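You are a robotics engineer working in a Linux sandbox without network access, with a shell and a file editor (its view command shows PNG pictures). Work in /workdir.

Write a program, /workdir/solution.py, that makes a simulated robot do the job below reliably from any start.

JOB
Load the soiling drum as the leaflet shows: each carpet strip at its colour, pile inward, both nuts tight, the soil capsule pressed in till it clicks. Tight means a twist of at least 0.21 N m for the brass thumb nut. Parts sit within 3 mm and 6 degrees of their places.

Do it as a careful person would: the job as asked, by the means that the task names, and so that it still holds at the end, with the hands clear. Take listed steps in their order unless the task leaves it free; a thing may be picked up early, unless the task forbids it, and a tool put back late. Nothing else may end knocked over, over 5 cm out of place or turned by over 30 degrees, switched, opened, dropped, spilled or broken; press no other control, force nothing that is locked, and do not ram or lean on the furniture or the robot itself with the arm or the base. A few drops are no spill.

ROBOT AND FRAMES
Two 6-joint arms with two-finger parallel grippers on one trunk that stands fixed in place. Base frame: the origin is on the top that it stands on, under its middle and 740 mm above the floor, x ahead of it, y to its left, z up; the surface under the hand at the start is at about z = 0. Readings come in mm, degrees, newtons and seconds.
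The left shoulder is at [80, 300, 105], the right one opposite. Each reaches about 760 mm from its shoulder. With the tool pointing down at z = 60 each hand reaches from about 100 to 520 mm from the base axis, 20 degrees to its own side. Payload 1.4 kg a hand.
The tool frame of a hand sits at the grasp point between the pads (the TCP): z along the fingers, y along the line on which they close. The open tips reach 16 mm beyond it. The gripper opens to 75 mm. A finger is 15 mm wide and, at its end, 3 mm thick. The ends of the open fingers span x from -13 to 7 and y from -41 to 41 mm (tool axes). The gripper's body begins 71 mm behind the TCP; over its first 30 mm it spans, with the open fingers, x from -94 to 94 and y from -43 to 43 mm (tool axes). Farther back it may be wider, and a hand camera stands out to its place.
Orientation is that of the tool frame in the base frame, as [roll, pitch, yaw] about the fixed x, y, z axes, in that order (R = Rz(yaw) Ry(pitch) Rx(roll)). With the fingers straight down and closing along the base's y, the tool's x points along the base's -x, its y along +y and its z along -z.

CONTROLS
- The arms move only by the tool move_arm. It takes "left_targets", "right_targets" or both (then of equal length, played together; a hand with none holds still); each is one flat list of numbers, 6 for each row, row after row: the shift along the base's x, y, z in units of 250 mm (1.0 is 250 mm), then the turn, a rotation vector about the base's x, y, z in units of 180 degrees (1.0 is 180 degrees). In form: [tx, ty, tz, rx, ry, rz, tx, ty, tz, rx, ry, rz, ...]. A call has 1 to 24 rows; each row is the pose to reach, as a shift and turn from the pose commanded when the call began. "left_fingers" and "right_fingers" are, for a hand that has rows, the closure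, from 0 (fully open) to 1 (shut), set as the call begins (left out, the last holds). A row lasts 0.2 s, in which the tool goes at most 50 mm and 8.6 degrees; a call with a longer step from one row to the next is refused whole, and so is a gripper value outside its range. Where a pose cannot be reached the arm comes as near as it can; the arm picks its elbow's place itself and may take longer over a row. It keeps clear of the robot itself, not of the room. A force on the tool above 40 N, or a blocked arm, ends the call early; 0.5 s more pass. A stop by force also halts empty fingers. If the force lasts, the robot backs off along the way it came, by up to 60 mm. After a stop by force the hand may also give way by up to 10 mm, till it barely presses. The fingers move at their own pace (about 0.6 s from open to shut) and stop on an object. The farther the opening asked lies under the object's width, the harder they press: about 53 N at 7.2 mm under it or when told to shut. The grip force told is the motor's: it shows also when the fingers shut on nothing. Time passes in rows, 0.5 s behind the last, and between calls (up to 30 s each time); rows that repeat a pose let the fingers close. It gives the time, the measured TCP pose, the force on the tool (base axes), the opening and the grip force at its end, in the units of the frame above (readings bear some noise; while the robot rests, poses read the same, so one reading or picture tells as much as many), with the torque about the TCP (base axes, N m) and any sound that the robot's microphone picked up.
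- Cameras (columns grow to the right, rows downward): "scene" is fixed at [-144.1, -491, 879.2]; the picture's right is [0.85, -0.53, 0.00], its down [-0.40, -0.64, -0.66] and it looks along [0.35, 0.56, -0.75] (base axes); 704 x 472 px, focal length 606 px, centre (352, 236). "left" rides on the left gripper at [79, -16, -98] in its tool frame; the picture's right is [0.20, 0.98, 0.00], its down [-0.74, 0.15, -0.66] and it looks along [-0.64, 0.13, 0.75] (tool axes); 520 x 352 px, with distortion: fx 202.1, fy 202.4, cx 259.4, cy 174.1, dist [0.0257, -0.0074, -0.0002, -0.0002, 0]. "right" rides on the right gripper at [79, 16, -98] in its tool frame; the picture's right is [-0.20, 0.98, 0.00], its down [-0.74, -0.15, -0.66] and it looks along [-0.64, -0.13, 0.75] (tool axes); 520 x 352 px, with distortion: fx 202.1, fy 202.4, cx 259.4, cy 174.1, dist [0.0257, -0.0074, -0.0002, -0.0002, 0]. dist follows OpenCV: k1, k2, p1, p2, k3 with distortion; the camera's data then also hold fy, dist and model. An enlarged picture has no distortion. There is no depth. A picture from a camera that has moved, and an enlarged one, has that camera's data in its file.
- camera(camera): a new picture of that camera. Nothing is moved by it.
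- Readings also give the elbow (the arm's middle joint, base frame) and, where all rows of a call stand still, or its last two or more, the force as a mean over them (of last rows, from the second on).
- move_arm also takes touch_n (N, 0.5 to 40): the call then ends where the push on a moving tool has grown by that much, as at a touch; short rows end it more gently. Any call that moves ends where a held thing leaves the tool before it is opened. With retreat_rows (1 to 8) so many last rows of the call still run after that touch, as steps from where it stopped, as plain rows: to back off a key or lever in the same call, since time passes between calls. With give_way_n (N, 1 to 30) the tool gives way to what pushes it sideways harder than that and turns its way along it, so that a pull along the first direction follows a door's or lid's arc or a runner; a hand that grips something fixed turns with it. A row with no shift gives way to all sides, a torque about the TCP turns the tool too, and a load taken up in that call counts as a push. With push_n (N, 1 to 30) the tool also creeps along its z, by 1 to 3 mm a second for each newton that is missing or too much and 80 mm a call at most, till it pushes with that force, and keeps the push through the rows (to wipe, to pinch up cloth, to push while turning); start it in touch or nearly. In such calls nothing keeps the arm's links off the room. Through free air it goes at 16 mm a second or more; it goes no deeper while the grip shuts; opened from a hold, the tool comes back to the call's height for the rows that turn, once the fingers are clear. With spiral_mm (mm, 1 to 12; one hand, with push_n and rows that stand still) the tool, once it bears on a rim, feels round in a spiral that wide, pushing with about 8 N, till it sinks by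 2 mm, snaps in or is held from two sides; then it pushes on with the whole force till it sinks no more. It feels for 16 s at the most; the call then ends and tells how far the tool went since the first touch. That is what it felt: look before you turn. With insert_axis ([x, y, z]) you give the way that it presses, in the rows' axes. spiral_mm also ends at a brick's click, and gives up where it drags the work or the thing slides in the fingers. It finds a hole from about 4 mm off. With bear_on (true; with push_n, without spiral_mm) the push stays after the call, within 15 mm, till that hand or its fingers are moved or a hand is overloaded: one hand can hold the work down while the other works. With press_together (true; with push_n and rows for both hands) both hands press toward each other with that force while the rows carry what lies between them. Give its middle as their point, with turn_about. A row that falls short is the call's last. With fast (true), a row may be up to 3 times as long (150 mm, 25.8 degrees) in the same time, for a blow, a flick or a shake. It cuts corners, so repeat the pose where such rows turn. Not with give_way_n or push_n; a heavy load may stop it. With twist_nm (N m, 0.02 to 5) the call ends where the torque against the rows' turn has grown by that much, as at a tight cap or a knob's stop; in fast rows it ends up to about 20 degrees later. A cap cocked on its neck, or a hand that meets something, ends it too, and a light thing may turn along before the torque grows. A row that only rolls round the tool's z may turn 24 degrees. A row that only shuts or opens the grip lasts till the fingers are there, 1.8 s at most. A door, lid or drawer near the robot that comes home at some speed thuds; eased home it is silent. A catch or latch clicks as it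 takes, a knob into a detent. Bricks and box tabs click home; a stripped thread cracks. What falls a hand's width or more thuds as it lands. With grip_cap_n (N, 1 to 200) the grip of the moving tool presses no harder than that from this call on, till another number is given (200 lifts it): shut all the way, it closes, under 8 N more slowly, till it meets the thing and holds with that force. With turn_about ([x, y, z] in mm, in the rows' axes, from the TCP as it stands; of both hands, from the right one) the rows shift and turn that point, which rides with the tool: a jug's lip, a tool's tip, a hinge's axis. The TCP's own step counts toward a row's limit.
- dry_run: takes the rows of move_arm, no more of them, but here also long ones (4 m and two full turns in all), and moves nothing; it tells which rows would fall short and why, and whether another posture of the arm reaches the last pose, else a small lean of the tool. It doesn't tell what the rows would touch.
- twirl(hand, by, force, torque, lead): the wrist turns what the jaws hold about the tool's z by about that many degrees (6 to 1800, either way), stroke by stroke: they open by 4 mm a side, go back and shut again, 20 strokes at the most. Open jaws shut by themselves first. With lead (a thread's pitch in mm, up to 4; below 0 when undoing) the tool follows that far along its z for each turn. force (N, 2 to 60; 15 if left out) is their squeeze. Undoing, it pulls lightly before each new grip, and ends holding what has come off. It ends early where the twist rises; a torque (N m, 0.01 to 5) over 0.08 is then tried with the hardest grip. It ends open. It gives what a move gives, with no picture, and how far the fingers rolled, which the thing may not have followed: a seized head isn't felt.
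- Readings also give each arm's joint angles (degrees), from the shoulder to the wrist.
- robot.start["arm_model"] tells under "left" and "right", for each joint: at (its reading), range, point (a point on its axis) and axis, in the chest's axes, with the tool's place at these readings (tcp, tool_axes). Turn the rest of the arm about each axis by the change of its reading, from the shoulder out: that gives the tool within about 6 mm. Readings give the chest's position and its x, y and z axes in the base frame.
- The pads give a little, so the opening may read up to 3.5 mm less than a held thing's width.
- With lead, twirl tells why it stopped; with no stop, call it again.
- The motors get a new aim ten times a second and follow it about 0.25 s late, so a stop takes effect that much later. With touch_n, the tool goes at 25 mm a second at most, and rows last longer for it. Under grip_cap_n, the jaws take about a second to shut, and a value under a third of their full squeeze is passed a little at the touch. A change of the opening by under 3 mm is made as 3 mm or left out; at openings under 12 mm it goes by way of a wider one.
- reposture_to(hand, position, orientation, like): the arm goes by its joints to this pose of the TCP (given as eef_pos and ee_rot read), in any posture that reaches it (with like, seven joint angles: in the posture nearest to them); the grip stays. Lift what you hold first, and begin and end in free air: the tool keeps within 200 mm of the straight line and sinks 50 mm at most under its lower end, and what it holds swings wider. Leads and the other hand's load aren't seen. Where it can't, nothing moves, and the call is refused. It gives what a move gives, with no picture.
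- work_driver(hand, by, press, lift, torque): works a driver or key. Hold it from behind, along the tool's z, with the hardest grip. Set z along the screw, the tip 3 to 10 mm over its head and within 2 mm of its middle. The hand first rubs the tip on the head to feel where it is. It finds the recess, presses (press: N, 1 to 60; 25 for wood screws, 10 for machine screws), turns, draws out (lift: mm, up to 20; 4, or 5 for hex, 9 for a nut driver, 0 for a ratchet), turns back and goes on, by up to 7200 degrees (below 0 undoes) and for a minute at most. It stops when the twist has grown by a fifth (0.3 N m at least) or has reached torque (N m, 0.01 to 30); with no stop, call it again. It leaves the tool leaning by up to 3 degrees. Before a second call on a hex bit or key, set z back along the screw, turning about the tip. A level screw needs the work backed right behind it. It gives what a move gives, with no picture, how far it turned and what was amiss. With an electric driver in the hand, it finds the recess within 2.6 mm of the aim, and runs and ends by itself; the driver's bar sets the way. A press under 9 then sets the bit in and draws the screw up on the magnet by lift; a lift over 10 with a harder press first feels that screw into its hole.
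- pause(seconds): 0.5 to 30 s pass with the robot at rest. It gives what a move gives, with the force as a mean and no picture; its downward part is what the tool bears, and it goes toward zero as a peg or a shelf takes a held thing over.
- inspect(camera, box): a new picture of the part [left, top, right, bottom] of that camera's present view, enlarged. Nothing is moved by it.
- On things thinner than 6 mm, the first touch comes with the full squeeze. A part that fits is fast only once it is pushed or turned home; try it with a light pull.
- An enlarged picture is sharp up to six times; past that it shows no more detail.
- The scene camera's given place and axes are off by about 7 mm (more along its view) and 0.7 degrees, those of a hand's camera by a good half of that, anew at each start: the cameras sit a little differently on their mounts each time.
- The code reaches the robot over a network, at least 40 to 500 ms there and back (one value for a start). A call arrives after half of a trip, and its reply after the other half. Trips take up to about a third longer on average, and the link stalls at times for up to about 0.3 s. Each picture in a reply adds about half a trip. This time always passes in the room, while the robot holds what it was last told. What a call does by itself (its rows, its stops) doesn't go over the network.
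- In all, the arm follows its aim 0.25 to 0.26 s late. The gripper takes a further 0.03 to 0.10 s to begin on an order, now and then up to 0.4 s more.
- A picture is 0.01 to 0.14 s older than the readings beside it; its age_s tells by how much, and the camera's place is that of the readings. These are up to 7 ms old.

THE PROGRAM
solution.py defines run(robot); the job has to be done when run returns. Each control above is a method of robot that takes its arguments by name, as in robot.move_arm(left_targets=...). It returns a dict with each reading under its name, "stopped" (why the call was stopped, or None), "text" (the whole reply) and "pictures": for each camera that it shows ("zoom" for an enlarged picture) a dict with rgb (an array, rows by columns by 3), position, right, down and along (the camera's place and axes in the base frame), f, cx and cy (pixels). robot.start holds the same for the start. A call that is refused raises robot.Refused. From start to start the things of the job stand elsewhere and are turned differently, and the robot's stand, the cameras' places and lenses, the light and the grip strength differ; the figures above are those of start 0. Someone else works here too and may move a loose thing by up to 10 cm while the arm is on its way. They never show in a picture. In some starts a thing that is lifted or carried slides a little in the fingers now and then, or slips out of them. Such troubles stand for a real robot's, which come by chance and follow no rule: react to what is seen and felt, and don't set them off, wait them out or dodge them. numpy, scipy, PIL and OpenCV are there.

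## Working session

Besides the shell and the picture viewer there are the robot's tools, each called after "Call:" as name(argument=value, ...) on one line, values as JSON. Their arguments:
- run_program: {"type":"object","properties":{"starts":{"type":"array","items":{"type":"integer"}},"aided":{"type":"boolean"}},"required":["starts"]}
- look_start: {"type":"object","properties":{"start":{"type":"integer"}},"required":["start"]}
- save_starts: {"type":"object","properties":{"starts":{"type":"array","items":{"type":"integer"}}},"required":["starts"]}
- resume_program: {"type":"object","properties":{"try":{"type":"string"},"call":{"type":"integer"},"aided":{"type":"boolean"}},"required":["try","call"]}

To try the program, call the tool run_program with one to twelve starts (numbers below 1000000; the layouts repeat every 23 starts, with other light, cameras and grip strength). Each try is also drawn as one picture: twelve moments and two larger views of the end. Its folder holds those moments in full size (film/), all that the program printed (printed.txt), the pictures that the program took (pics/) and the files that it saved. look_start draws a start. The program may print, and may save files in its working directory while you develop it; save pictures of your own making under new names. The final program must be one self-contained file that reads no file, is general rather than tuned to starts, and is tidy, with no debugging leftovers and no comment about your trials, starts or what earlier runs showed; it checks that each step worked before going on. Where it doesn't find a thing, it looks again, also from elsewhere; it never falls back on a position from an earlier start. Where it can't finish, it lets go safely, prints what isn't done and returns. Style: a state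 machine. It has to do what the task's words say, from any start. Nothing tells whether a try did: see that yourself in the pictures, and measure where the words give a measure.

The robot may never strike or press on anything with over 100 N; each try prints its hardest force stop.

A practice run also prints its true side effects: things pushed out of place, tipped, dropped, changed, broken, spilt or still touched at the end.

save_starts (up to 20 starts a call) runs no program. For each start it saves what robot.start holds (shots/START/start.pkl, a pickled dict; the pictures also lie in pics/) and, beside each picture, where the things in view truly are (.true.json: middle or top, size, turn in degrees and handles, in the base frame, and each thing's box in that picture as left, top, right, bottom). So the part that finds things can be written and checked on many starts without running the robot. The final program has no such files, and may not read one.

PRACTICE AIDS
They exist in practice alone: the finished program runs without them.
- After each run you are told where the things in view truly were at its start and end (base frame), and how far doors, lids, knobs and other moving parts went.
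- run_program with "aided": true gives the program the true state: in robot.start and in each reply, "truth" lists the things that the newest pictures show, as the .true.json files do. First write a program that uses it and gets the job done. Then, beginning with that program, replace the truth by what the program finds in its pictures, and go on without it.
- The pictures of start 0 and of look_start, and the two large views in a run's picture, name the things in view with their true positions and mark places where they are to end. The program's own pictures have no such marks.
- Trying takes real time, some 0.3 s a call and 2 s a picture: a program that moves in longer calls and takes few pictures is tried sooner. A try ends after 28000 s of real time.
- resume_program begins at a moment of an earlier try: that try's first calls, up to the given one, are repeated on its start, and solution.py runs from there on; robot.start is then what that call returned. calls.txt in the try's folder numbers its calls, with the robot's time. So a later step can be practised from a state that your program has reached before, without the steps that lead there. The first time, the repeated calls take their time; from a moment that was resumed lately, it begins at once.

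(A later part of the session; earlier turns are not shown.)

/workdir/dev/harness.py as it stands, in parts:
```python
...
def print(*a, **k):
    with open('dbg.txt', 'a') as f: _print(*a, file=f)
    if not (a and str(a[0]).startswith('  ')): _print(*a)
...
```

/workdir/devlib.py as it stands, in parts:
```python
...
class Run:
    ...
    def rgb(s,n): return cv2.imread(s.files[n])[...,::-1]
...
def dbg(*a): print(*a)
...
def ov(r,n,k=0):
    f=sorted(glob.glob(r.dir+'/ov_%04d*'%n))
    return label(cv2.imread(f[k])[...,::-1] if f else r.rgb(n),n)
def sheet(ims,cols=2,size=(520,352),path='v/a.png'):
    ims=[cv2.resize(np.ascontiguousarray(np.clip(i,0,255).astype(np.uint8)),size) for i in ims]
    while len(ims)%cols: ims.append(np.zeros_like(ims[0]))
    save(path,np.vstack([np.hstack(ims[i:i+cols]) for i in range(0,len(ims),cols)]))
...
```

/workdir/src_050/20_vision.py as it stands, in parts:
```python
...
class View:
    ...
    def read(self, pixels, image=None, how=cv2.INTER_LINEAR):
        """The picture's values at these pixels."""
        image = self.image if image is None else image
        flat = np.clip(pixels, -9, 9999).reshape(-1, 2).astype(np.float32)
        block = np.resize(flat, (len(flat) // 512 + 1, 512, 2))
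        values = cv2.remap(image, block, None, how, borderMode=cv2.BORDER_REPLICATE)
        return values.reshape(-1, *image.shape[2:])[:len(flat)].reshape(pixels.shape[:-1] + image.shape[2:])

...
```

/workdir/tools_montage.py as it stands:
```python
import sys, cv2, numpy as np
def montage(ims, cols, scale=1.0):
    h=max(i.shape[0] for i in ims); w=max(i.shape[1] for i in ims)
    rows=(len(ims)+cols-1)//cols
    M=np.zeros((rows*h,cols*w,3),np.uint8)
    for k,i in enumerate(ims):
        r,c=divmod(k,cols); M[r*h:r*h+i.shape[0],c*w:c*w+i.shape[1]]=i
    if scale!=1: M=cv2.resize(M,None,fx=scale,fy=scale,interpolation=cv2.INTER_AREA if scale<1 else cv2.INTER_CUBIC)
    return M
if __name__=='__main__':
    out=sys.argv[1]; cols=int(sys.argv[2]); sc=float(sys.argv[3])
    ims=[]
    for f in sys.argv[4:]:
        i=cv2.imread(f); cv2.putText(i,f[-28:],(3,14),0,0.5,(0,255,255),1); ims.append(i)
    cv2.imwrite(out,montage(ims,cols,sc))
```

View /workdir/v/a.png

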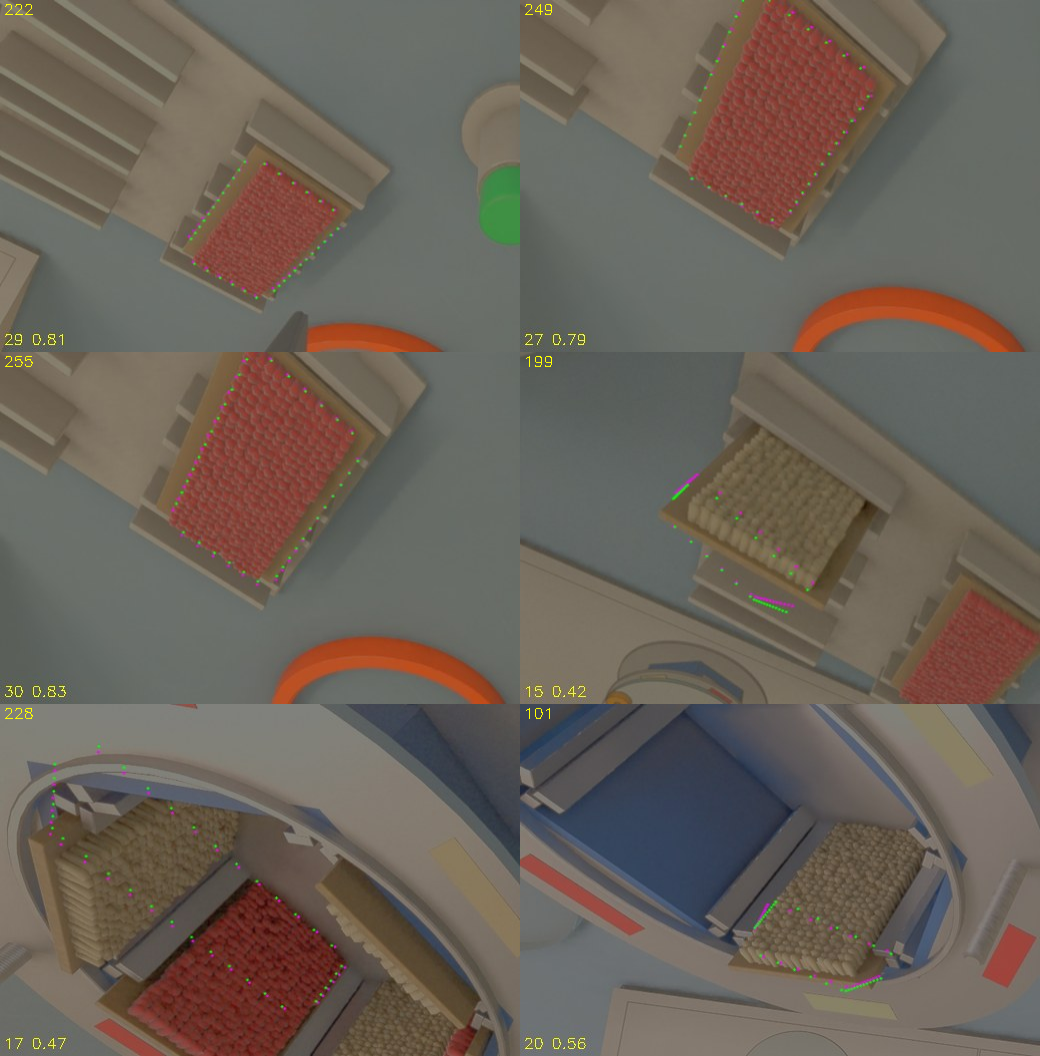

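```bash
cd /workdir && cat dev/harness.py | head -90; cat > v/flat3.py <<'E'
from devlib import *
import re,os
cases=[]
for d in sorted(glob.glob('runs/05[234]_*')):
    try: r=Run(os.path.basename(d))
    except Exception as e: continue
    L=open(d+'/dbg.txt').read().split('\n')
    for i,l in enumerate(L):
        m=re.match(r'\s+\[(\d+) \d+s\] fit (cream|red) strip \d \[(.*)\] (\S+) (\d+) (\S+) (\S+)',l)
        if not m: continue
        n=int(m[1])
        t=next((x for x in L[i:] if 'TRUTH' in x),'')
        cases.append((os.path.basename(d),n,m[2],np.array(m[3].split(),float),float(m[6]),float(m[7]),t.split('TRUTH')[-1].strip()))
for c in cases: print(c[0],c[1],c[2],c[3].round(),c[4],round(c[5],3),c[6][:110])
pickle.dump(cases,open('v/cases.pkl','wb'))
E
python3 -c "exec(open('v/flat3.py').read())" | awk 'NR<=200' | cut -c1-190
```

```text
# ---- dev harness
import pickle as _pk, io as _io, os as _os, time as _tm, types as _ty, traceback as _tb
np.set_printoptions(precision=2, suppress=True, linewidth=200)
_D = dict(n=0, log=[], ov=0, overlays=True)
_print = print
def print(*a, **k):
    with open('dbg.txt', 'a') as f: _print(*a, file=f)
    if not (a and str(a[0]).startswith('  ')): _print(*a)
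class _Proxy:
    def __init__(s, r): s._r = r; s.start = r.start; s.Refused = r.Refused
    def __getattr__(s, name):
        f = getattr(s._r, name)
        def g(**kw):
            try:
                out = f(**kw)
            except s.Refused as e:
                print('   [%d] REFUSED' % _D['n'], name, e); raise
            _D['n'] += 1
            if 't' in out: _D['t'] = out['t']
            if 'truth' in out: _D['truth'] = out['truth']
            _D['log'].append(('call', _D['n'], name, kw, {k: v for k, v in out.items() if k != 'pictures'}))
            for p in out.get('pictures', {}).values(): p['n'] = _D['n']
            if out.get('stopped'): print('   [%d] stopped:' % _D['n'], out['stopped'])
            if name in ('twirl',): print('   [%d]' % _D['n'], {k: v for k, v in out.items() if k not in _D['keys']})
            else:
                for k in out:
                    if k not in _D['keys'] and name not in ('camera', 'inspect'): print('   [%d] %s: %s' % (_D['n'], k, out[k]))
            return out
        return g
def dbg(*a): print('  [%d %.0fs]' % (_D['n'], _D.get('t', 0)), *a)
def P6(T): return np.r_[T[:3, 3], turn_of(T)]
_vi = View.__init__
def _vinit(s, picture, T=None):
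    _vi(s, picture, T); s.n = picture.get('n', 0)
    if s.n: _D['log'].append(('view', s.n, s.T.copy(), {k: v for k, v in picture.items() if k != 'rgb'}))
View.__init__ = _vinit
_fi = Fit.__init__
def _finit(s, sights, guess, *a, **k):
    _fi(s, sights, guess, *a, **k)
    _D['log'].append(('fit', _D['n'], [v.n for v, _ in sights], guess, s.T, s.hits, s.share))
    if _D['overlays']:
        v, shape = sights[-1]
        im = np.clip(v.image, 0, 255).astype(np.uint8)[..., ::-1].copy()
        for T, col in ((guess, (255, 0, 255)), (s.T, (0, 255, 0))):
            for u in v.project(placed(T, shape(apply(inv(T), v.eye)))[:, :3]):
                if np.abs(u).max() < 2000: cv2.circle(im, tuple(int(x) for x in np.round(u * 16)), 12, col, -1, cv2.LINE_AA, 4)
        cv2.putText(im, '%d %.2f' % (s.hits, s.share), (3, 345), 0, 0.5, (0, 255, 255), 1)
        _D['ov'] += 1
        cv2.imwrite('ov_%04d_%04d.jpg' % (v.n, _D['ov']), im, [1, 88])
Fit.__init__ = _finit
class _PK(_pk.Pickler):
    def persistent_id(s, o):
        if isinstance(o, _Proxy): return 'robot'
        if isinstance(o, (type, _ty.FunctionType)) and globals().get(o.__name__) is o: return 'g:' + o.__name__
class _UP(_pk.Unpickler):
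    def persistent_load(s, i): return _D['robot'] if i == 'robot' else globals()[i[2:]]
def snap(job, tag=''):
    with open('state_%04d_%s.pkl' % (_D['n'], tag), 'wb') as f: _PK(f).dump((job, _D['n'], _D['keys']))
_run = run
def run(robot):
    r = _D['robot'] = _Proxy(robot); _D['keys'] = set(robot.start) | {'left_mean force', 'right_mean force', "left joints allow a turn about the tool's z of", "right joints allow a turn about the tool's z of", 'stopped', 'text', 'pictures', 'truth'}
    if 'truth' in robot.start: _D['truth'] = robot.start['truth']
    t0 = _tm.time()
    try:
        if RESUME:
            job, _D['n'], _D['keys'] = _UP(open(RESUME, 'rb')).load()
        else:
            job = Job(r)
        main(job)
    except Exception:
        print(_tb.format_exc())
    finally:
        _pk.dump(_D['log'], open('log.pkl', 'wb'))
        print('real %.0f s cpu %.0f s calls %d robot %.0f s' % (_tm.time() - t0, _tm.process_time(), _D['n'], _D.get('t', 0)))
053_start428 106 cream [421. 299.  21.   1.  23.   4.] 0.47 0.195 [('cream', [398.0, 285.0, 33.0], -90, 90)]
053_start428 109 cream [391. 296.  29.  -2.  -4.  -0.] 0.92 0.151 [('cream', [398.0, 285.0, 33.0], -90, 90)]
053_start428 120 cream [392. 296.  27.  -0.   2.   1.] 0.92 0.188 [('cream', [103.0, 105.0, 5.0], -166, 90)]
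053_start428 122 cream [392. 297.  27.  -0.   1.   1.] 0.89 0.175 [('cream', [103.0, 105.0, 5.0], -166, 90)]
053_start428 143 cream [ 99. 110.  -1.  -1.   3. -75.] 0.97 0.112 [('cream', [103.0, 105.0, 5.0], -166, 90)]
053_start428 150 cream [101. 115.   0.  -0.  -1. -76.] 0.97 0.122 [('cream', [154.0, 61.0, 5.0], -166, 90)]
053_start428 152 cream [103. 101.  -0. -17.  -4. -80.] 0.17 0.012 [('cream', [154.0, 61.0, 5.0], -166, 90)]
053_start428 182 cream [151.  66.   0.  -4.   0. -76.] 0.94 0.122 [('cream', [154.0, 61.0, 5.0], -166, 90)]
053_start428 187 cream [151.  72.  -1.  -1.  -1. -75.] 1.0 0.121 [('cream', [154.0, 61.0, 5.0], -166, 90)]
053_start428 189 cream [152.  73.  -1.  -1.  -1. -76.] 1.0 0.129 [('cream', [154.0, 61.0, 5.0], -166, 90)]
053_start428 224 cream [232. -50.  -4.  -3.  42.  28.] 0.17 0.03 [('cream', [154.0, 61.0, 5.0], -166, 90)]
053_start428 225 cream [151.  69.  -4.  -1.  -1. -76.] 1.0 0.121 [('cream', [154.0, 61.0, 5.0], -166, 90)]
053_start428 230 cream [151.  73.  -0.  -1.  -1. -75.] 0.97 0.127 [('cream', [151.0, 56.0, 13.0], -166, 89)]
053_start428 232 cream [152.  74.  -1.  -1.  -1. -76.] 0.97 0.13 [('cream', [151.0, 56.0, 13.0], -166, 89)]
054_start432 152 red [395. 392.   8. -10.  28.  78.] 0.63 0.01 
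054_start432 155 red [358. 273.  27.   7. -14.   8.] 0.42 0.022 
054_start432 158 red [366. 255.  -2.  -5.  32.  40.] 0.47 0.181 
054_start432 161 red [333. 256.  -2.  -7.  42.  35.] 0.5 0.013 
054_start432 162 red [389. 152.   5.  10.  30. -23.] 0.39 0.015 
054_start432 165 red [377.  92.  49.  15.  11. -31.] 0.47 0.343 
054_start432 166 red [111.   4.  -4.  33. -27.  80.] 0.31 0.021 
054_start432 167 red [226. -47.  15.  22.  27. -70.] 0.28 0.014 
054_start432 168 red [ 133. -213.    4.   18.  -22.   87.] 0.5 0.077 
054_start432 171 red [361. 249.  17.   4.  39.  -3.] 0.03 0.15 
054_start432 172 red [ 92.  -1.   7.  15.  32. -73.] 0.31 0.019 
054_start432 173 red [225. -41.  14.  15.  19. -66.] 0.36 0.017 
054_start432 174 red [ 453. -610.   16.   13.    4.   21.] 0.28 0.011 
054_start432 177 red [403.  91.   5.  -8. -20.  -4.] 0.44 0.325 
054_start432 178 red [229. -56.   2.  19. -41.  89.] 0.19 0.017 
054_start432 181 red [380.  93.  44.  -5. -10. -23.] 0.47 0.347 
054_start432 182 red [114.   5.   3.  24. -37.  82.] 0.22 0.018 
054_start432 183 red [226. -45.   5.  20.  25. -62.] 0.42 0.026 
054_start432 188 red [ 88.  14.   3. -19. -39. -80.] 0.53 0.078 
054_start432 189 red [229. -42.   6. -29. -32. -91.] 0.17 0.023 
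054_start432 190 red [421. 176.   7. -19.  35.  47.] 0.5 0.223 
054_start432 191 red [314. 224.  16. -14.  -4.  63.] 0.47 0.183 
054_start432 194 red [225. -46.  13. -23.  35.  56.] 0.47 0.024 
054_start432 195 red [113.  24.   6. -27. -34. -89.] 0.47 0.045 
054_start432 196 red [320. 223.  40. -16.   6.  65.] 0.5 0.176 
054_start432 199 red [ 88.  23.   0. -30. -20. -91.] 0.39 0.032 
054_start432 200 red [223. -46.   8. -17.  38.  62.] 0.44 0.056 
054_start432 201 red [325. 288.  -8.  -2.  15.  64.] 0.42 0.211 
054_start432 204 red [403. 211.   0.   1. -33.  -6.] 0.31 0.183 
054_start432 207 red [ 134. -170.   -3.  -29.  -33.  -94.] 0.22 0.072 
054_start432 208 red [ 89.  23.   5. -30.  22.  83.] 0.44 0.023 
054_start432 209 red [427. 212.  23.  -7.  33.  49.] 0.61 0.239 
054_start432 210 red [338. 284.  -7. -31.  23.  64.] 0.44 0.202 
054_start432 215 red [218. -47.   5. -10.  37.  65.] 0.42 0.036 
054_start432 220 red [ 318. -613.   34.    5.   34.  -53.] 0.33 0.009 
054_start432 223 red [ 374. -656.   25.  -26.   13.   78.] 0.33 0.009 
054_start432 246 red [392. 389.  20. -11.  33.  74.] 0.65 0.011 
054_start432 249 red [342. 278.  43.   4. -10.   6.] 0.34 0.025 
054_start432 254 red [364. 265.  -3. -13.  39.  11.] 0.34 0.031 
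054_start432 255 red [385. 152.   8.   8.  30. -27.] 0.5 0.014 
054_start432 258 red [367.  99.  30. -10. -38. -29.] 0.44 0.368 
054_start432 259 red [113.   4.  -4.  34. -27.  79.] 0.28 0.022 
054_start432 260 red [225. -42.   3.   7.  35. -66.] 0.36 0.027 
054_start432 261 red [ 134. -224.   -4.   17.  -22.   86.] 0.53 0.073 
054_start432 264 red [ 92.   1.   7.  13.  31. -73.] 0.28 0.019 
054_start432 265 red [372. 249.   8.   4.  32. -13.] 0.42 0.206 
054_start432 266 red [227. -46.   1.   5.  27. -63.] 0.39 0.037 
054_start432 267 red [ 407. -515.   21.  -10.   11.   89.] 0.22 0.008 
054_start432 270 red [402.  91.   5.  -8. -19.  -5.] 0.42 0.271 
054_start432 271 red [432. 180.  -7.  -8.  23. -11.] 0.55 0.012 
054_start432 272 red [229. -44.   5.  25. -35.  92.] 0.17 0.023 
054_start432 275 red [112.  12.   6.  23.  37. -81.] 0.25 0.026 
054_start432 276 red [228. -49.   1.  21.  24. -62.] 0.42 0.032 
054_start432 281 red [ 89.  14.   3. -20. -40. -77.] 0.72 0.056 
054_start432 282 red [232. -47.  -7. -40. -23. -95.] 0.19 0.03 
054_start432 283 red [316. 228.  26.  -9.  24.  60.] 0.69 0.226 
054_start432 284 red [383. 149.  20.   7.  20.  53.] 0.53 0.211 
054_start432 287 red [228. -41.   7. -21.  35.  56.] 0.44 0.027 
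054_start432 288 red [113.  24.   7. -27. -33. -88.] 0.47 0.045 
054_start432 289 red [315. 220.  26.   1.  21.  57.] 0.64 0.188 
054_start432 292 red [ 89.  19.  -1. -19. -29. -88.] 0.36 0.03 
054_start432 293 red [223. -47.   9. -19.  37.  62.] 0.47 0.05 
054_start432 294 red [318. 290.   1.  -8.   6.  75.] 0.5 0.132 
054_start432 297 red [406. 213.  -6. -13. -28.  -6.] 0.42 0.13 
054_start432 300 red [ 135. -169.   -2.  -27.  -32.  -94.] 0.22 0.074 
054_start432 301 red [ 89.  23.   5. -30.  22.  82.] 0.44 0.026 
054_start432 302 red [465. 264.  12.   7.  19.  49.] 0.56 0.091 
054_start432 303 red [335. 291.  -0.  -5.  19.  65.] 0.58 0.168 
054_start432 306 red [ 443. -654.   11.   18.   20.  -52.] 0.0 0.006 
054_start432 309 red [219. -47.   7. -23.  24.  71.] 0.36 0.028 
054_start432 314 red [ 325. -617.   36.   12.   23.  -54.] 0.33 0.007 
054_start432 317 red [ 383. -676.    9.  -25.   12.   78.] 0.33 0.008 
054_start433 222 red [342. 399.  25.   1.   7.   4.] 0.81 0.191 [('red c', [352.0, 376.0, 33.0], -90, 90)]
054_start433 249 red [356. 398.   5. -10.   1.   4.] 0.79 0.24 [('red c', [352.0, 376.0, 33.0], -90, 90)]
054_start433 255 red [362. 405.  -3.  -0.  -5.   3.] 0.83 0.242 [('red c', [352.0, 376.0, 33.0], -90, 90)]
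054_start433 261 red [356. 398.   4. -10.   0.   3.] 0.79 0.231 [('red c', [352.0, 376.0, 33.0], -90, 90)]
054_start433 267 red [362. 405.  -3.   0.  -4.   3.] 0.89 0.223 [('red c', [352.0, 376.0, 33.0], -90, 90)]
054_start433 273 red [356. 398.   5. -10.   1.   3.] 0.79 0.23 [('red c', [352.0, 376.0, 33.0], -90, 90)]
054_start433 279 red [356. 396.   4. -10.  -0.   3.] 0.79 0.24 [('red c', [352.0, 376.0, 33.0], -90, 90)]
054_start435 150 red [421. 423.  13.  -8.   2. -25.] 0.97 0.024 
054_start435 168 red [420. 422.  13. -13.   2. -25.] 0.97 0.02 
054_start436 203 red [371.  33.   3.  -7. -30. -49.] 0.56 0.208 [('red c', [310.0, 338.0, 33.0], -162, 90), ('cream', [398.0, 285.0, 33.0], -90, 90)]
054_start436 204 red [328.  50.   8.   1. -16.  48.] 0.44 0.215 [('red c', [310.0, 338.0, 33.0], -162, 90), ('cream', [398.0, 285.0, 33.0], -90, 90)]
054_start436 205 red [393. 100.  23. -25. -37. -42.] 0.44 0.295 [('red c', [310.0, 338.0, 33.0], -162, 90), ('cream', [398.0, 285.0, 33.0], -90, 90)]
054_start436 208 red [450. 297.  11.  -5.  42.  -7.] 0.62 0.219 [('red c', [310.0, 338.0, 33.0], -162, 90), ('cream', [398.0, 285.0, 33.0], -90, 90)]
054_start436 211 red [376.  31.  -6. -10.  -7. -48.] 0.61 0.267 [('red c', [310.0, 338.0, 33.0], -162, 90), ('cream', [398.0, 285.0, 33.0], -90, 90)]
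054_start436 212 red [391. 302.  31.  -1.   1.   2.] 0.86 0.146 [('red c', [310.0, 338.0, 33.0], -162, 90), ('cream', [398.0, 285.0, 33.0], -90, 90)]
054_start436 221 red [396. 301.  28.  -0.   1.   3.] 0.94 0.195 [('red c', [310.0, 338.0, 33.0], -162, 90), ('cream', [219.0, -67.0, 5.0], -157, 90)]
054_start436 223 red [396. 301.  29.   1.   0.   2.] 0.94 0.131 [('red c', [310.0, 338.0, 33.0], -162, 90), ('cream', [219.0, -67.0, 5.0], -157, 90)]
054_start436 238 red [393. 185.  -8. -20.  14.   8.] 0.5 0.338 [('red c', [310.0, 338.0, 33.0], -162, 90), ('cream', [219.0, -67.0, 5.0], -157, 90)]
054_start436 239 red [404. 119.   5. -16. -24. -12.] 0.53 0.225 [('red c', [310.0, 338.0, 33.0], -162, 90), ('cream', [219.0, -67.0, 5.0], -157, 90)]
054_start436 240 red [232. -60.  -1.   1.   2. -64.] 0.97 0.138 [('red c', [310.0, 338.0, 33.0], -162, 90), ('cream', [219.0, -67.0, 5.0], -157, 90)]
054_start436 247 red [230. -61.   1.  -1.  -1. -64.] 1.0 0.157 [('red c', [310.0, 338.0, 33.0], -162, 90), ('cream', [216.0, -71.0, 11.0], -157, 89)]
054_start436 249 red [229. -62.   1.  -0.  -1. -65.] 0.97 0.155 [('red c', [310.0, 338.0, 33.0], -162, 90), ('cream', [216.0, -71.0, 11.0], -157, 89)]
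054_start437 81 cream [404. 225.  13.   8.   1. -17.] 0.89 0.006 [('cream', [408.0, 221.0, 8.0], -109, 88)]
054_start437 110 cream [405. 225.  12.   6.   1. -16.] 0.97 0.007 [('cream', [408.0, 221.0, 8.0], -109, 88)]
054_start437 116 cream [404. 224.  12.   5.   2. -17.] 0.94 0.007 [('cream', [408.0, 221.0, 8.0], -109, 88)]
054_start437 143 cream [405. 224.  12.   5.   2. -17.] 0.94 0.007 [('cream', [408.0, 221.0, 8.0], -109, 88)]
054_start437 171 cream [406. 224.  13.   9.  -1. -17.] 0.94 0.007 [('cream', [408.0, 221.0, 8.0], -109, 88)]
054_start437 199 cream [405. 225.  12.   5.   2. -16.] 0.92 0.006 [('cream', [408.0, 221.0, 8.0], -109, 88)]
054_start437 205 cream [405. 224.  12.   7.   1. -17.] 0.94 0.007 [('cream', [408.0, 221.0, 8.0], -109, 88)]
054_start438 101 cream [393.  59.  16. -20. -21. -48.] 0.36 0.302 [('cream', [329.0, 238.0, 27.0], -46, 105), ('red c', [425.0, 429.0, 13.0], -110, 79)]
054_start438 102 cream [353. 212.  -1.  16. -13.  40.] 0.72 0.022 [('cream', [329.0, 238.0, 27.0], -46, 105), ('red c', [425.0, 429.0, 13.0], -110, 79)]
054_start438 120 cream [395.  55.  30.   5.  32. -42.] 0.36 0.369 [('cream', [329.0, 238.0, 27.0], -46, 105), ('red c', [425.0, 429.0, 13.0], -110, 79)]
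054_start438 121 cream [354. 211.  -0.  16. -13.  40.] 0.72 0.023 [('cream', [329.0, 238.0, 27.0], -46, 105), ('red c', [425.0, 429.0, 13.0], -110, 79)]
054_start438 180 red [346. 214.  13.  19. -11.  40.] 0.67 0.02 [('cream', [329.0, 238.0, 27.0], -46, 105), ('red c', [425.0, 429.0, 13.0], -110, 79)]
054_start438 181 red [400.  51.  25.   7.  32. -43.] 0.42 0.287 [('cream', [329.0, 238.0, 27.0], -46, 105), ('red c', [425.0, 429.0, 13.0], -110, 79)]
054_start438 184 red [439. 411.  18.   3.  13. -21.] 0.8 0.009 [('cream', [329.0, 238.0, 27.0], -46, 105), ('red c', [425.0, 429.0, 13.0], -110, 79)]
054_start438 193 red [436. 411.  19.   3.  12. -21.] 0.92 0.01 [('cream', [329.0, 238.0, 27.0], -46, 105), ('red c', [425.0, 429.0, 13.0], -110, 79)]
054_start438 195 red [435. 412.  18.   3.  17. -21.] 0.75 0.025 [('cream', [329.0, 238.0, 27.0], -46, 105), ('red c', [425.0, 429.0, 13.0], -110, 79)]
054_start438 208 red [443. 411.  16.   5.  14. -20.] 0.69 0.006 [('cream', [329.0, 238.0, 27.0], -46, 105), ('red c', [425.0, 429.0, 13.0], -110, 79)]
054_start438 211 red [439. 411.  17.   3.  12. -20.] 0.75 0.009 [('cream', [329.0, 238.0, 27.0], -46, 105), ('red c', [425.0, 429.0, 13.0], -110, 79)]
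054_start438 220 red [435. 411.  20.   3.  12. -21.] 0.89 0.011 [('cream', [329.0, 238.0, 27.0], -46, 105), ('red c', [425.0, 429.0, 11.0], -105, 90)]
054_start438 222 red [433. 412.  19.   3.  17. -21.] 0.75 0.03 [('cream', [329.0, 238.0, 27.0], -46, 105), ('red c', [425.0, 429.0, 11.0], -105, 90)]
054_start438 236 red [465. 406.  10.   8.  29.  -8.] 0.53 0.007 [('cream', [329.0, 238.0, 27.0], -46, 105), ('red c', [426.0, 430.0, 10.0], -105, 83)]
054_start438 239 red [383. 217.   2.  21.  19. -43.] 0.94 0.01 [('cream', [329.0, 238.0, 27.0], -46, 105), ('red c', [426.0, 430.0, 10.0], -105, 83)]
054_start438 240 red [398. 421.  21.   2.  40.   8.] 0.17 0.016 [('cream', [329.0, 238.0, 27.0], -46, 105), ('red c', [426.0, 430.0, 10.0], -105, 83)]
054_start438 243 red [443. 414.   9.   3.   9. -15.] 0.74 0.008 [('cream', [329.0, 238.0, 27.0], -46, 105), ('red c', [426.0, 430.0, 10.0], -105, 83)]
054_start438 249 red [463. 406.  10.   8.  28.  -9.] 0.47 0.007 [('cream', [329.0, 238.0, 27.0], -46, 105), ('red c', [426.0, 430.0, 10.0], -105, 83)]
054_start438 252 red [438. 410.  18.  -1.   8. -16.] 0.77 0.009 [('cream', [329.0, 238.0, 27.0], -46, 105), ('red c', [426.0, 430.0, 10.0], -105, 83)]
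054_start438 261 red [436. 412.  18.   1.   8. -16.] 0.92 0.011 [('cream', [329.0, 238.0, 27.0], -46, 105), ('red c', [426.0, 430.0, 10.0], -105, 83)]
054_start438 263 red [434. 412.  17.   0.  13. -17.] 0.72 0.031 [('cream', [329.0, 238.0, 27.0], -46, 105), ('red c', [426.0, 430.0, 10.0], -105, 83)]
054_start438 275 red [468. 406.   6.  10.  27.  -5.] 0.56 0.006 [('cream', [329.0, 238.0, 27.0], -46, 105), ('red c', [426.0, 430.0, 10.0], -105, 83)]
054_start438 278 red [382. 218.   1.  27.  18. -44.] 1.0 0.011 [('cream', [329.0, 238.0, 27.0], -46, 105), ('red c', [426.0, 430.0, 10.0], -105, 83)]
054_start438 279 red [406. 424.  14.   2.  39.   6.] 0.28 0.018 [('cream', [329.0, 238.0, 27.0], -46, 105), ('red c', [426.0, 430.0, 10.0], -105, 83)]
054_start438 282 red [445. 415.   5.   5.  10. -14.] 0.7 0.008 [('cream', [329.0, 238.0, 27.0], -46, 105), ('red c', [426.0, 430.0, 10.0], -105, 83)]
054_start438 285 red [351. 212.   2.  17. -12.  40.] 0.78 0.021 [('cream', [329.0, 238.0, 27.0], -46, 105), ('red c', [426.0, 430.0, 10.0], -105, 83)]
054_start438 291 red [309. -17.   2.  -2. -19. -57.] 0.68 0.253 [('cream', [329.0, 238.0, 27.0], -46, 105), ('red c', [426.0, 430.0, 10.0], -105, 83)]
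054_start438 292 red [351. 212.   4.  17. -12.  40.] 0.69 0.021 [('cream', [329.0, 238.0, 27.0], -46, 105), ('red c', [426.0, 430.0, 10.0], -105, 83)]
054_start438 293 red [393.  59.  20. -25. -34. -49.] 0.47 0.294 [('cream', [329.0, 238.0, 27.0], -46, 105), ('red c', [426.0, 430.0, 10.0], -105, 83)]
054_start438 296 red [356. 232.  18. -10.  22.  27.] 0.75 0.009 [('cream', [329.0, 238.0, 27.0], -46, 105), ('red c', [426.0, 430.0, 10.0], -105, 83)]
054_start438 297 red [451. 391.  26.   1.  26.   9.] 0.53 0.008 [('cream', [329.0, 238.0, 27.0], -46, 105), ('red c', [426.0, 430.0, 10.0], -105, 83)]
054_start438 298 red [378. 140.   9.   9.  33. -33.] 0.5 0.011 [('cream', [329.0, 238.0, 27.0], -46, 105), ('red c', [426.0, 430.0, 10.0], -105, 83)]
054_start438 301 red [337. -46.   2.  -8.  32. -47.] 0.72 0.223 [('cream', [329.0, 238.0, 27.0], -46, 105), ('red c', [426.0, 430.0, 10.0], -105, 83)]
054_start438 307 red [407.  82.  -6.  -1. -19.  -2.] 0.47 0.227 [('cream', [329.0, 238.0, 27.0], -46, 105), ('red c', [426.0, 430.0, 10.0], -105, 83)]
054_start438 308 red [423. 166.  -1.  -9.  26.  -9.] 0.44 0.01 [('cream', [329.0, 238.0, 27.0], -46, 105), ('red c', [426.0, 430.0, 10.0], -105, 83)]
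054_start438 309 red [ 111. -143.    5.    3.  -36.   52.] 0.28 0.057 [('cream', [329.0, 238.0, 27.0], -46, 105), ('red c', [426.0, 430.0, 10.0], -105, 83)]
054_start438 310 red [ 248. -153.    0.   20.   25.  -74.] 0.39 0.017 [('cream', [329.0, 238.0, 27.0], -46, 105), ('red c', [426.0, 430.0, 10.0], -105, 83)]
054_start438 313 red [351. 218.  10.  16. -17.  43.] 0.64 0.011 [('cream', [329.0, 238.0, 27.0], -46, 105), ('red c', [426.0, 430.0, 10.0], -105, 83)]
054_start438 314 red [378.  80.  31. -15.  -7. -30.] 0.33 0.276 [('cream', [329.0, 238.0, 27.0], -46, 105), ('red c', [426.0, 430.0, 10.0], -105, 83)]
054_start438 315 red [ 126. -179.    1.   18.   33.  -87.] 0.11 0.02 [('cream', [329.0, 238.0, 27.0], -46, 105), ('red c', [426.0, 430.0, 10.0], -105, 83)]
054_start438 316 red [338. -18.  -9. -11.  -3. -31.] 0.31 0.14 [('cream', [329.0, 238.0, 27.0], -46, 105), ('red c', [426.0, 430.0, 10.0], -105, 83)]
054_start438 319 red [357. 231.  11.  -7.  17.  28.] 0.78 0.011 [('cream', [329.0, 238.0, 27.0], -46, 105), ('red c', [426.0, 430.0, 10.0], -105, 83)]
054_start438 320 red [450. 391.  27.   0.  26.  10.] 0.53 0.007 [('cream', [329.0, 238.0, 27.0], -46, 105), ('red c', [426.0, 430.0, 10.0], -105, 83)]
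054_start438 321 red [381. 140.   5.   9.  32. -32.] 0.5 0.01 [('cream', [329.0, 238.0, 27.0], -46, 105), ('red c', [426.0, 430.0, 10.0], -105, 83)]
054_start438 324 red [362.  88.  43. -17. -15. -28.] 0.47 0.308 [('cream', [329.0, 238.0, 27.0], -46, 105), ('red c', [426.0, 430.0, 10.0], -105, 83)]
054_start438 325 red [338. 207.   0. -15.  24.  16.] 0.82 0.021 [('cream', [329.0, 238.0, 27.0], -46, 105), ('red c', [426.0, 430.0, 10.0], -105, 83)]
054_start438 328 red [356. 218.  12.  17. -20.  46.] 0.61 0.011 [('cream', [329.0, 238.0, 27.0], -46, 105), ('red c', [426.0, 430.0, 10.0], -105, 83)]
054_start438 331 red [346. 214.  12.  17. -12.  40.] 0.78 0.02 [('cream', [329.0, 238.0, 27.0], -46, 105), ('red c', [426.0, 430.0, 10.0], -105, 83)]
054_start439 101 cream [396.  56.  30.   3.  25. -44.] 0.56 0.314 [('cream', [400.0, 284.0, 33.0], -92, 90)]
054_start439 102 cream [421. 268.  33.  -3.  23.  -5.] 0.53 0.235 [('cream', [400.0, 284.0, 33.0], -92, 90)]
054_start439 105 cream [408. 268.  27.   1.   0.  -4.] 0.92 0.167 [('cream', [400.0, 284.0, 33.0], -92, 90)]
054_start439 114 cream [403. 269.  29.  -1.   1.  -4.] 0.97 0.227 [('cream', [400.0, 284.0, 33.0], -92, 90)]
054_start439 116 cream [403. 269.  28.   1.   1.  -4.] 0.94 0.181 [('cream', [400.0, 284.0, 33.0], -92, 90)]
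054_start439 131 cream [381.  72.  23.  18.  37. -44.] 0.19 0.342 [('cream', [400.0, 284.0, 33.0], -92, 90)]
054_start439 132 cream [424. 267.  33.  -0.  25.  -6.] 0.53 0.183 [('cream', [400.0, 284.0, 33.0], -92, 90)]
054_start439 135 cream [408. 268.  27.   0.   0.  -4.] 0.94 0.164 [('cream', [400.0, 284.0, 33.0], -92, 90)]
054_start439 144 cream [403. 269.  29.  -0.  -0.  -4.] 0.97 0.188 [('cream', [400.0, 284.0, 33.0], -92, 90)]
054_start439 146 cream [403. 269.  29.   2.  -0.  -4.] 0.94 0.165 [('cream', [400.0, 284.0, 33.0], -92, 90)]
054_start439 161 cream [372.  78.  27.  26.  32. -48.] 0.17 0.359 [('cream', [400.0, 284.0, 33.0], -92, 90)]
054_start439 162 cream [424. 267.  33.  -3.  25.  -5.] 0.56 0.211 [('cream', [400.0, 284.0, 33.0], -92, 90)]
054_start439 165 cream [408. 268.  27.   0.   0.  -4.] 0.92 0.163 [('cream', [400.0, 284.0, 33.0], -92, 90)]
054_start439 174 cream [401. 268.  29.  -0.   1.  -4.] 0.94 0.242 [('cream', [400.0, 284.0, 33.0], -92, 90)]
054_start439 176 cream [401. 269.  29.   1.   1.  -4.] 0.94 0.192 [('cream', [400.0, 284.0, 33.0], -92, 90)]
054_start439 190 cream [379.  73.  24.   5.   4. -47.] 0.44 0.359 [('cream', [400.0, 284.0, 33.0], -92, 90)]
054_start439 191 cream [423. 267.  34.   0.  25.  -5.] 0.5 0.187 [('cream', [400.0, 284.0, 33.0], -92, 90)]
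054_start439 194 cream [407. 269.  27.  -0.   0.  -4.] 0.92 0.202 [('cream', [400.0, 284.0, 33.0], -92, 90)]
054_start439 204 cream [402. 269.  30.  -1.   0.  -4.] 0.97 0.207 [('cream', [400.0, 284.0, 33.0], -92, 90)]
054_start439 206 cream [401. 268.  30.   1.  -0.  -4.] 0.92 0.191 [('cream', [400.0, 284.0, 33.0], -92, 90)]
054_start439 219 cream [375.  77.  28.  23.  32. -48.] 0.28 0.421 [('cream', [400.0, 284.0, 33.0], -92, 90)]
054_start439 220 cream [417. 268.  27.  -0.  11.  -3.] 0.69 0.248 [('cream', [400.0, 284.0, 33.0], -92, 90)]
054_start439 223 cream [408. 269.  27.  -0.   0.  -4.] 0.94 0.149 [('cream', [400.0, 284.0, 33.0], -92, 90)]
054_start439 232 cream [401. 269.  29.  -0.   0.  -4.] 0.97 0.18 [('cream', [400.0, 284.0, 33.0], -92, 90)]
054_start439 234 cream [401. 269.  29.   2.  -0.  -4.] 0.94 0.211 [('cream', [400.0, 284.0, 33.0], -92, 90)]
054_start439 244 cream [379.  73.  24.  16.  38. -42.] 0.14 0.482 [('cream', [400.0, 284.0, 33.0], -92, 90)]
054_start439 245 cream [422. 268.  35.   1.  26.  -5.] 0.53 0.211 [('cream', [400.0, 284.0, 33.0], -92, 90)]
054_start439 248 cream [408. 268.  27.   0.   0.  -4.] 0.94 0.178 [('cream', [400.0, 284.0, 33.0], -92, 90)]
054_start439 257 cream [401. 269.  30.  -3.   2.  -4.] 0.92 0.177 [('cream', [400.0, 284.0, 33.0], -92, 90)]
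054_start439 259 cream [401. 269.  29.   0.   1.  -4.] 0.92 0.177 [('cream', [400.0, 284.0, 33.0], -92, 90)]
054_start439 271 cream [380.  74.  22.  23.  35. -42.] 0.39 0.354 [('cream', [400.0, 284.0, 33.0], -92, 90)]
054_start439 272 cream [420. 267.  29.  -3.  18.  -5.] 0.56 0.218 [('cream', [400.0, 284.0, 33.0], -92, 90)]
054_start439 275 cream [406. 268.  28.  -2.   1.  -4.] 0.92 0.168 [('cream', [400.0, 284.0, 33.0], -92, 90)]
054_start439 283 cream [404. 268.  29.   0.   1.  -4.] 0.94 0.191 [('cream', [400.0, 284.0, 33.0], -92, 90)]
054_start439 285 cream [404. 268.  28.   0.   1.  -4.] 0.94 0.19 [('cream', [400.0, 284.0, 33.0], -92, 90)]
054_start439 406 red [391.  59.   8. -11. -15. -47.] 0.5 0.374 [('red c', [288.0, 442.0, 20.0], -146, 108), ('cream', [400.0, 284.0, 33.0], -92, 90)]
054_start439 407 red [313. 441.   3. -10. -18. -58.] 0.69 0.011 [('red c', [288.0, 442.0, 20.0], -146, 108), ('cream', [400.0, 284.0, 33.0], -92, 90)]
```

```bash
cd /workdir && ls runs | sed 's/_start.*//' | sort | uniq -c | awk '{printf "%s:%s ",$2,$1}'; echo; grep -H "slipped" runs/0[2-5]*/printed.txt | grep -v "runs/05[234]" | sed 's/runs\///; s/\/printed.txt//' | sort -u | cut -c1-110
```

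```text
003:1 004:1 005:1 006:1 007:4 008:2 009:4 010:1 011:1 012:1 013:1 014:1 015:1 016:1 017:1 018:1 019:1 020:1 021:1 022:1 023:1 024:1 025:4 026:8 027:12 028:1 029:1 030:1 031:1 032:1 033:1 034:1 035:12 036:12 037:12 038:12 040:1 041:1 042:1 043:1 044:1 045:1 046:1 047:1 048:12 049:10 050:12 051:12 052:1 053:1 054:10 
048_start165:seal ring, place: it slipped out of the hand
048_start18:lid, place: it slipped out of the hand
048_start313:seal ring, place: it slipped out of the hand
051_start177:lid, place: it slipped out of the hand
051_start178:seal ring, pick: it slipped out of the hand
```

```bash
cd /workdir && grep -l "left the tool\|slipped" runs/0[0-5]*/dbg.txt runs/0[0-5]*/printed.txt runs/0[0-5]*/calls.txt 2>/dev/null | sed 's/runs\///; s/\/.*//' | sort -u | tr '\n' ' '; echo; for d in runs/02[5-7]_* runs/03[5-8]_* runs/04[89]_* runs/05[01]_*; do n=$(grep -v "^ \|^real\|^DROP" $d/printed.txt | grep -i "strip" | head -3 | tr '\n' '|' | cut -c1-200); [ -n "$n" ] && echo "$(basename $d): $n"; done
```

```text
035_start119 042_start147 048_start165 048_start18 048_start313 051_start177 051_start178 054_start439 
035_start119: red strip 1, place: the left arm was stopped on its way|red strip 1, check: it is not in its place|red strip 1, find: it is not in the rack|
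035_start123: cream strip 3, place: it sticks in its slot|
036_start136: red strip 2, place: it sticks in its slot|
038_start156: red strip 3, place: it sticks in its slot|
038_start164: cream strip 3, place: the drum is not seen clearly|cream strip 3, place: the drum is not seen clearly|cream strip 3, place: the drum is not seen clearly|
038_start165: cream strip 2, check: it is not in its place|
050_start421: cream strip 3, pick: the grip missed|cream strip 3, find: it is not in the rack|cream strip 3, find: it is not in the rack|
051_start183: cream strip 3, place: it sticks in its slot|
```

```bash
cd /workdir && grep -v "every row\|would fall\|stops so far" runs/054_start434/dbg.txt | sed -n '/\[9[0-9] /,$p' | head -60 | cut -c1-200; rm -f v/a.png; python3 - <<'E'
from devlib import *
r=Run('054_start434')
sheet([ov(r,115,0),ov(r,115,1),r.rgb(115)],2,(780,528))
E
```

```text
  [90 145s] down 45 0.8131759023121958 [-0.4 -0.3  0.3]
  [91 147s] down 10.945145721875761 1.6549105280832919 [1.1 0.5 0.7]
  [93 150s] == check cream strip 2
  [94 150s] drum left [ 0.22 -0.38  0.47 -0.15 -0.14 -0.19] 221 0.73
  [95 150s] check [ 0.15 -0.9  -0.72  0.25  0.   -0.36] 1.0 cream
  [96 151s] == secure cream strip 2
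  [96 151s] == find cream strip 3
  [99 155s] strip [-1.2  -1.22  0.13 -0.07  0.2   0.22] 0.9285714285714286 cream
  [99 155s] == pick cream strip 3
  [103 163s] take cream strip 3 9.6 [ 0.16 -0.56 -0.31 -0.04  0.15  0.13]
DROP cream strip 3 0.12
cream strip 3, place: dropped
  [109 172s] == recover cream strip 3
  [111 174s] == place cream strip 3
  [114 179s] drum left [-0.2  -0.35 -0.09 -0.12  0.02 -0.02] 249 0.78
  [115 179s] held [-0.2   1.87 -6.99  4.12 -2.53  0.13] [  3.6    8.06 -92.68] 0.35 9.1
  [117 182s] aim [ 0.24 -0.16 -0.24  0.07 -0.07 -0.23]
  [119 186s] down 45 -0.523638811578877 [ 0.8 -1.1  1.7]
   [120] stopped: stopped in row 9 (left hand): the force on the tool changed by as much as was asked; the commanded pose now lies on the row's line, as far along as the tool got
   [120] stopped in row 9 (left hand): the force on the tool changed by as much as was asked; the commanded pose now lies on the row's line, as far along as the tool got
   [121] stopped: stopped in row 3 (left hand): the force on the tool changed by as much as was asked; the commanded pose now lies on the row's line, as far along as the tool got
   [121] stopped in row 3 (left hand): the force on the tool changed by as much as was asked; the commanded pose now lies on the row's line, as far along as the tool got
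  [121 189s] down 7.863703305156278 7.352646207231999 [-0.4 -0.8  1.3]
  [123 192s] == check cream strip 3
  [124 192s] drum left [-0.17 -0.27  0.49 -0.05  0.02 -0.06] 270 0.78
  [125 192s] check [-0.26  0.1  -3.41  0.01  0.01  0.14] 0.6666666666666666 cream
  [126 194s] == secure cream strip 3
  [126 194s] == find red strip 1
  [129 199s] strip [-0.56 -0.94  0.11 -0.26  0.3   0.13] 0.9285714285714286 red
  [129 199s] == pick red strip 1
  [134 208s] take red strip 1 9.6 [ 0.32  0.07 -1.    0.03  0.01 -0.04]
  [135 209s] == place red strip 1
  [139 215s] drum left [ 0.19  0.28 -0.18 -0.11 -0.01 -0.03] 210 0.79
  [140 215s] held [-0.11  1.22  3.09 -0.93  0.38  0.  ] [ -0.68  -0.17 -82.9 ] 0.82 9.6
  [144 220s] aim [ 0.54 -0.59  0.12 -0.46 -0.08  0.17]
  [146 224s] down 45 -0.8555225378059959 [ 2.3 -0.1  0.4]
  [147 226s] down 10.924162853695847 1.7124100911780715 [ 1.  -1.   0.7]
  [149 229s] == check red strip 1
  [150 229s] drum left [ 0.4  -0.28  0.54  0.03 -0.09  0.02] 240 0.8
  [151 229s] check [ 0.57 -0.27 -0.18  0.11  0.    0.01] 1.0 red
  [152 230s] == secure red strip 1
  [152 230s] == find red strip 2
  [155 234s] strip [-1.13 -0.66  0.16 -0.72 -0.18  0.36] 0.8571428571428571 red
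  [155 234s] == pick red strip 2
  [161 244s] take red strip 2 9.8 [-0.09  0.63 -1.61 -0.01  0.2   0.2 ]
  [162 246s] == place red strip 2
  [166 252s] drum left [ 0.03 -0.34 -0.04 -0.08 -0.03  0.04] 233 0.73
  [167 252s] held [ 0.02 -0.65  3.3  -0.88  0.98 -0.07] [ -1.46  -1.96 -82.68] 0.42 9.6
  [171 256s] aim [ 0.14 -0.59  1.23  0.12  0.   -0.27]
  [173 260s] down 45 1.470669686012286 [ 1.6 -0.4  0.5]
  [174 262s] down 7.863703305156278 1.8957902760949423 [ 0.1 -0.1  0.3]
  [176 265s] == check red strip 2
  [177 265s] drum left [ 0.19  0.15 -0.23 -0.06 -0.06  0.05] 281 0.82
  [178 265s] check [-0.53  0.42  0.73 -0.14  0.02 -0.05] 0.8333333333333334 red
  [179 267s] == secure red strip 2
  [179 267s] == find red strip 3
  [182 271s] strip [-0.34 -0.75  0.17 -0.19 -0.14  0.07] 0.9285714285714286 red
  [182 271s] == pick red strip 3
  [188 281s] take red strip 3 9.8 [ 0.3   1.   -0.34  0.23 -0.02  0.25]
DROP red strip 3 -48.03
```

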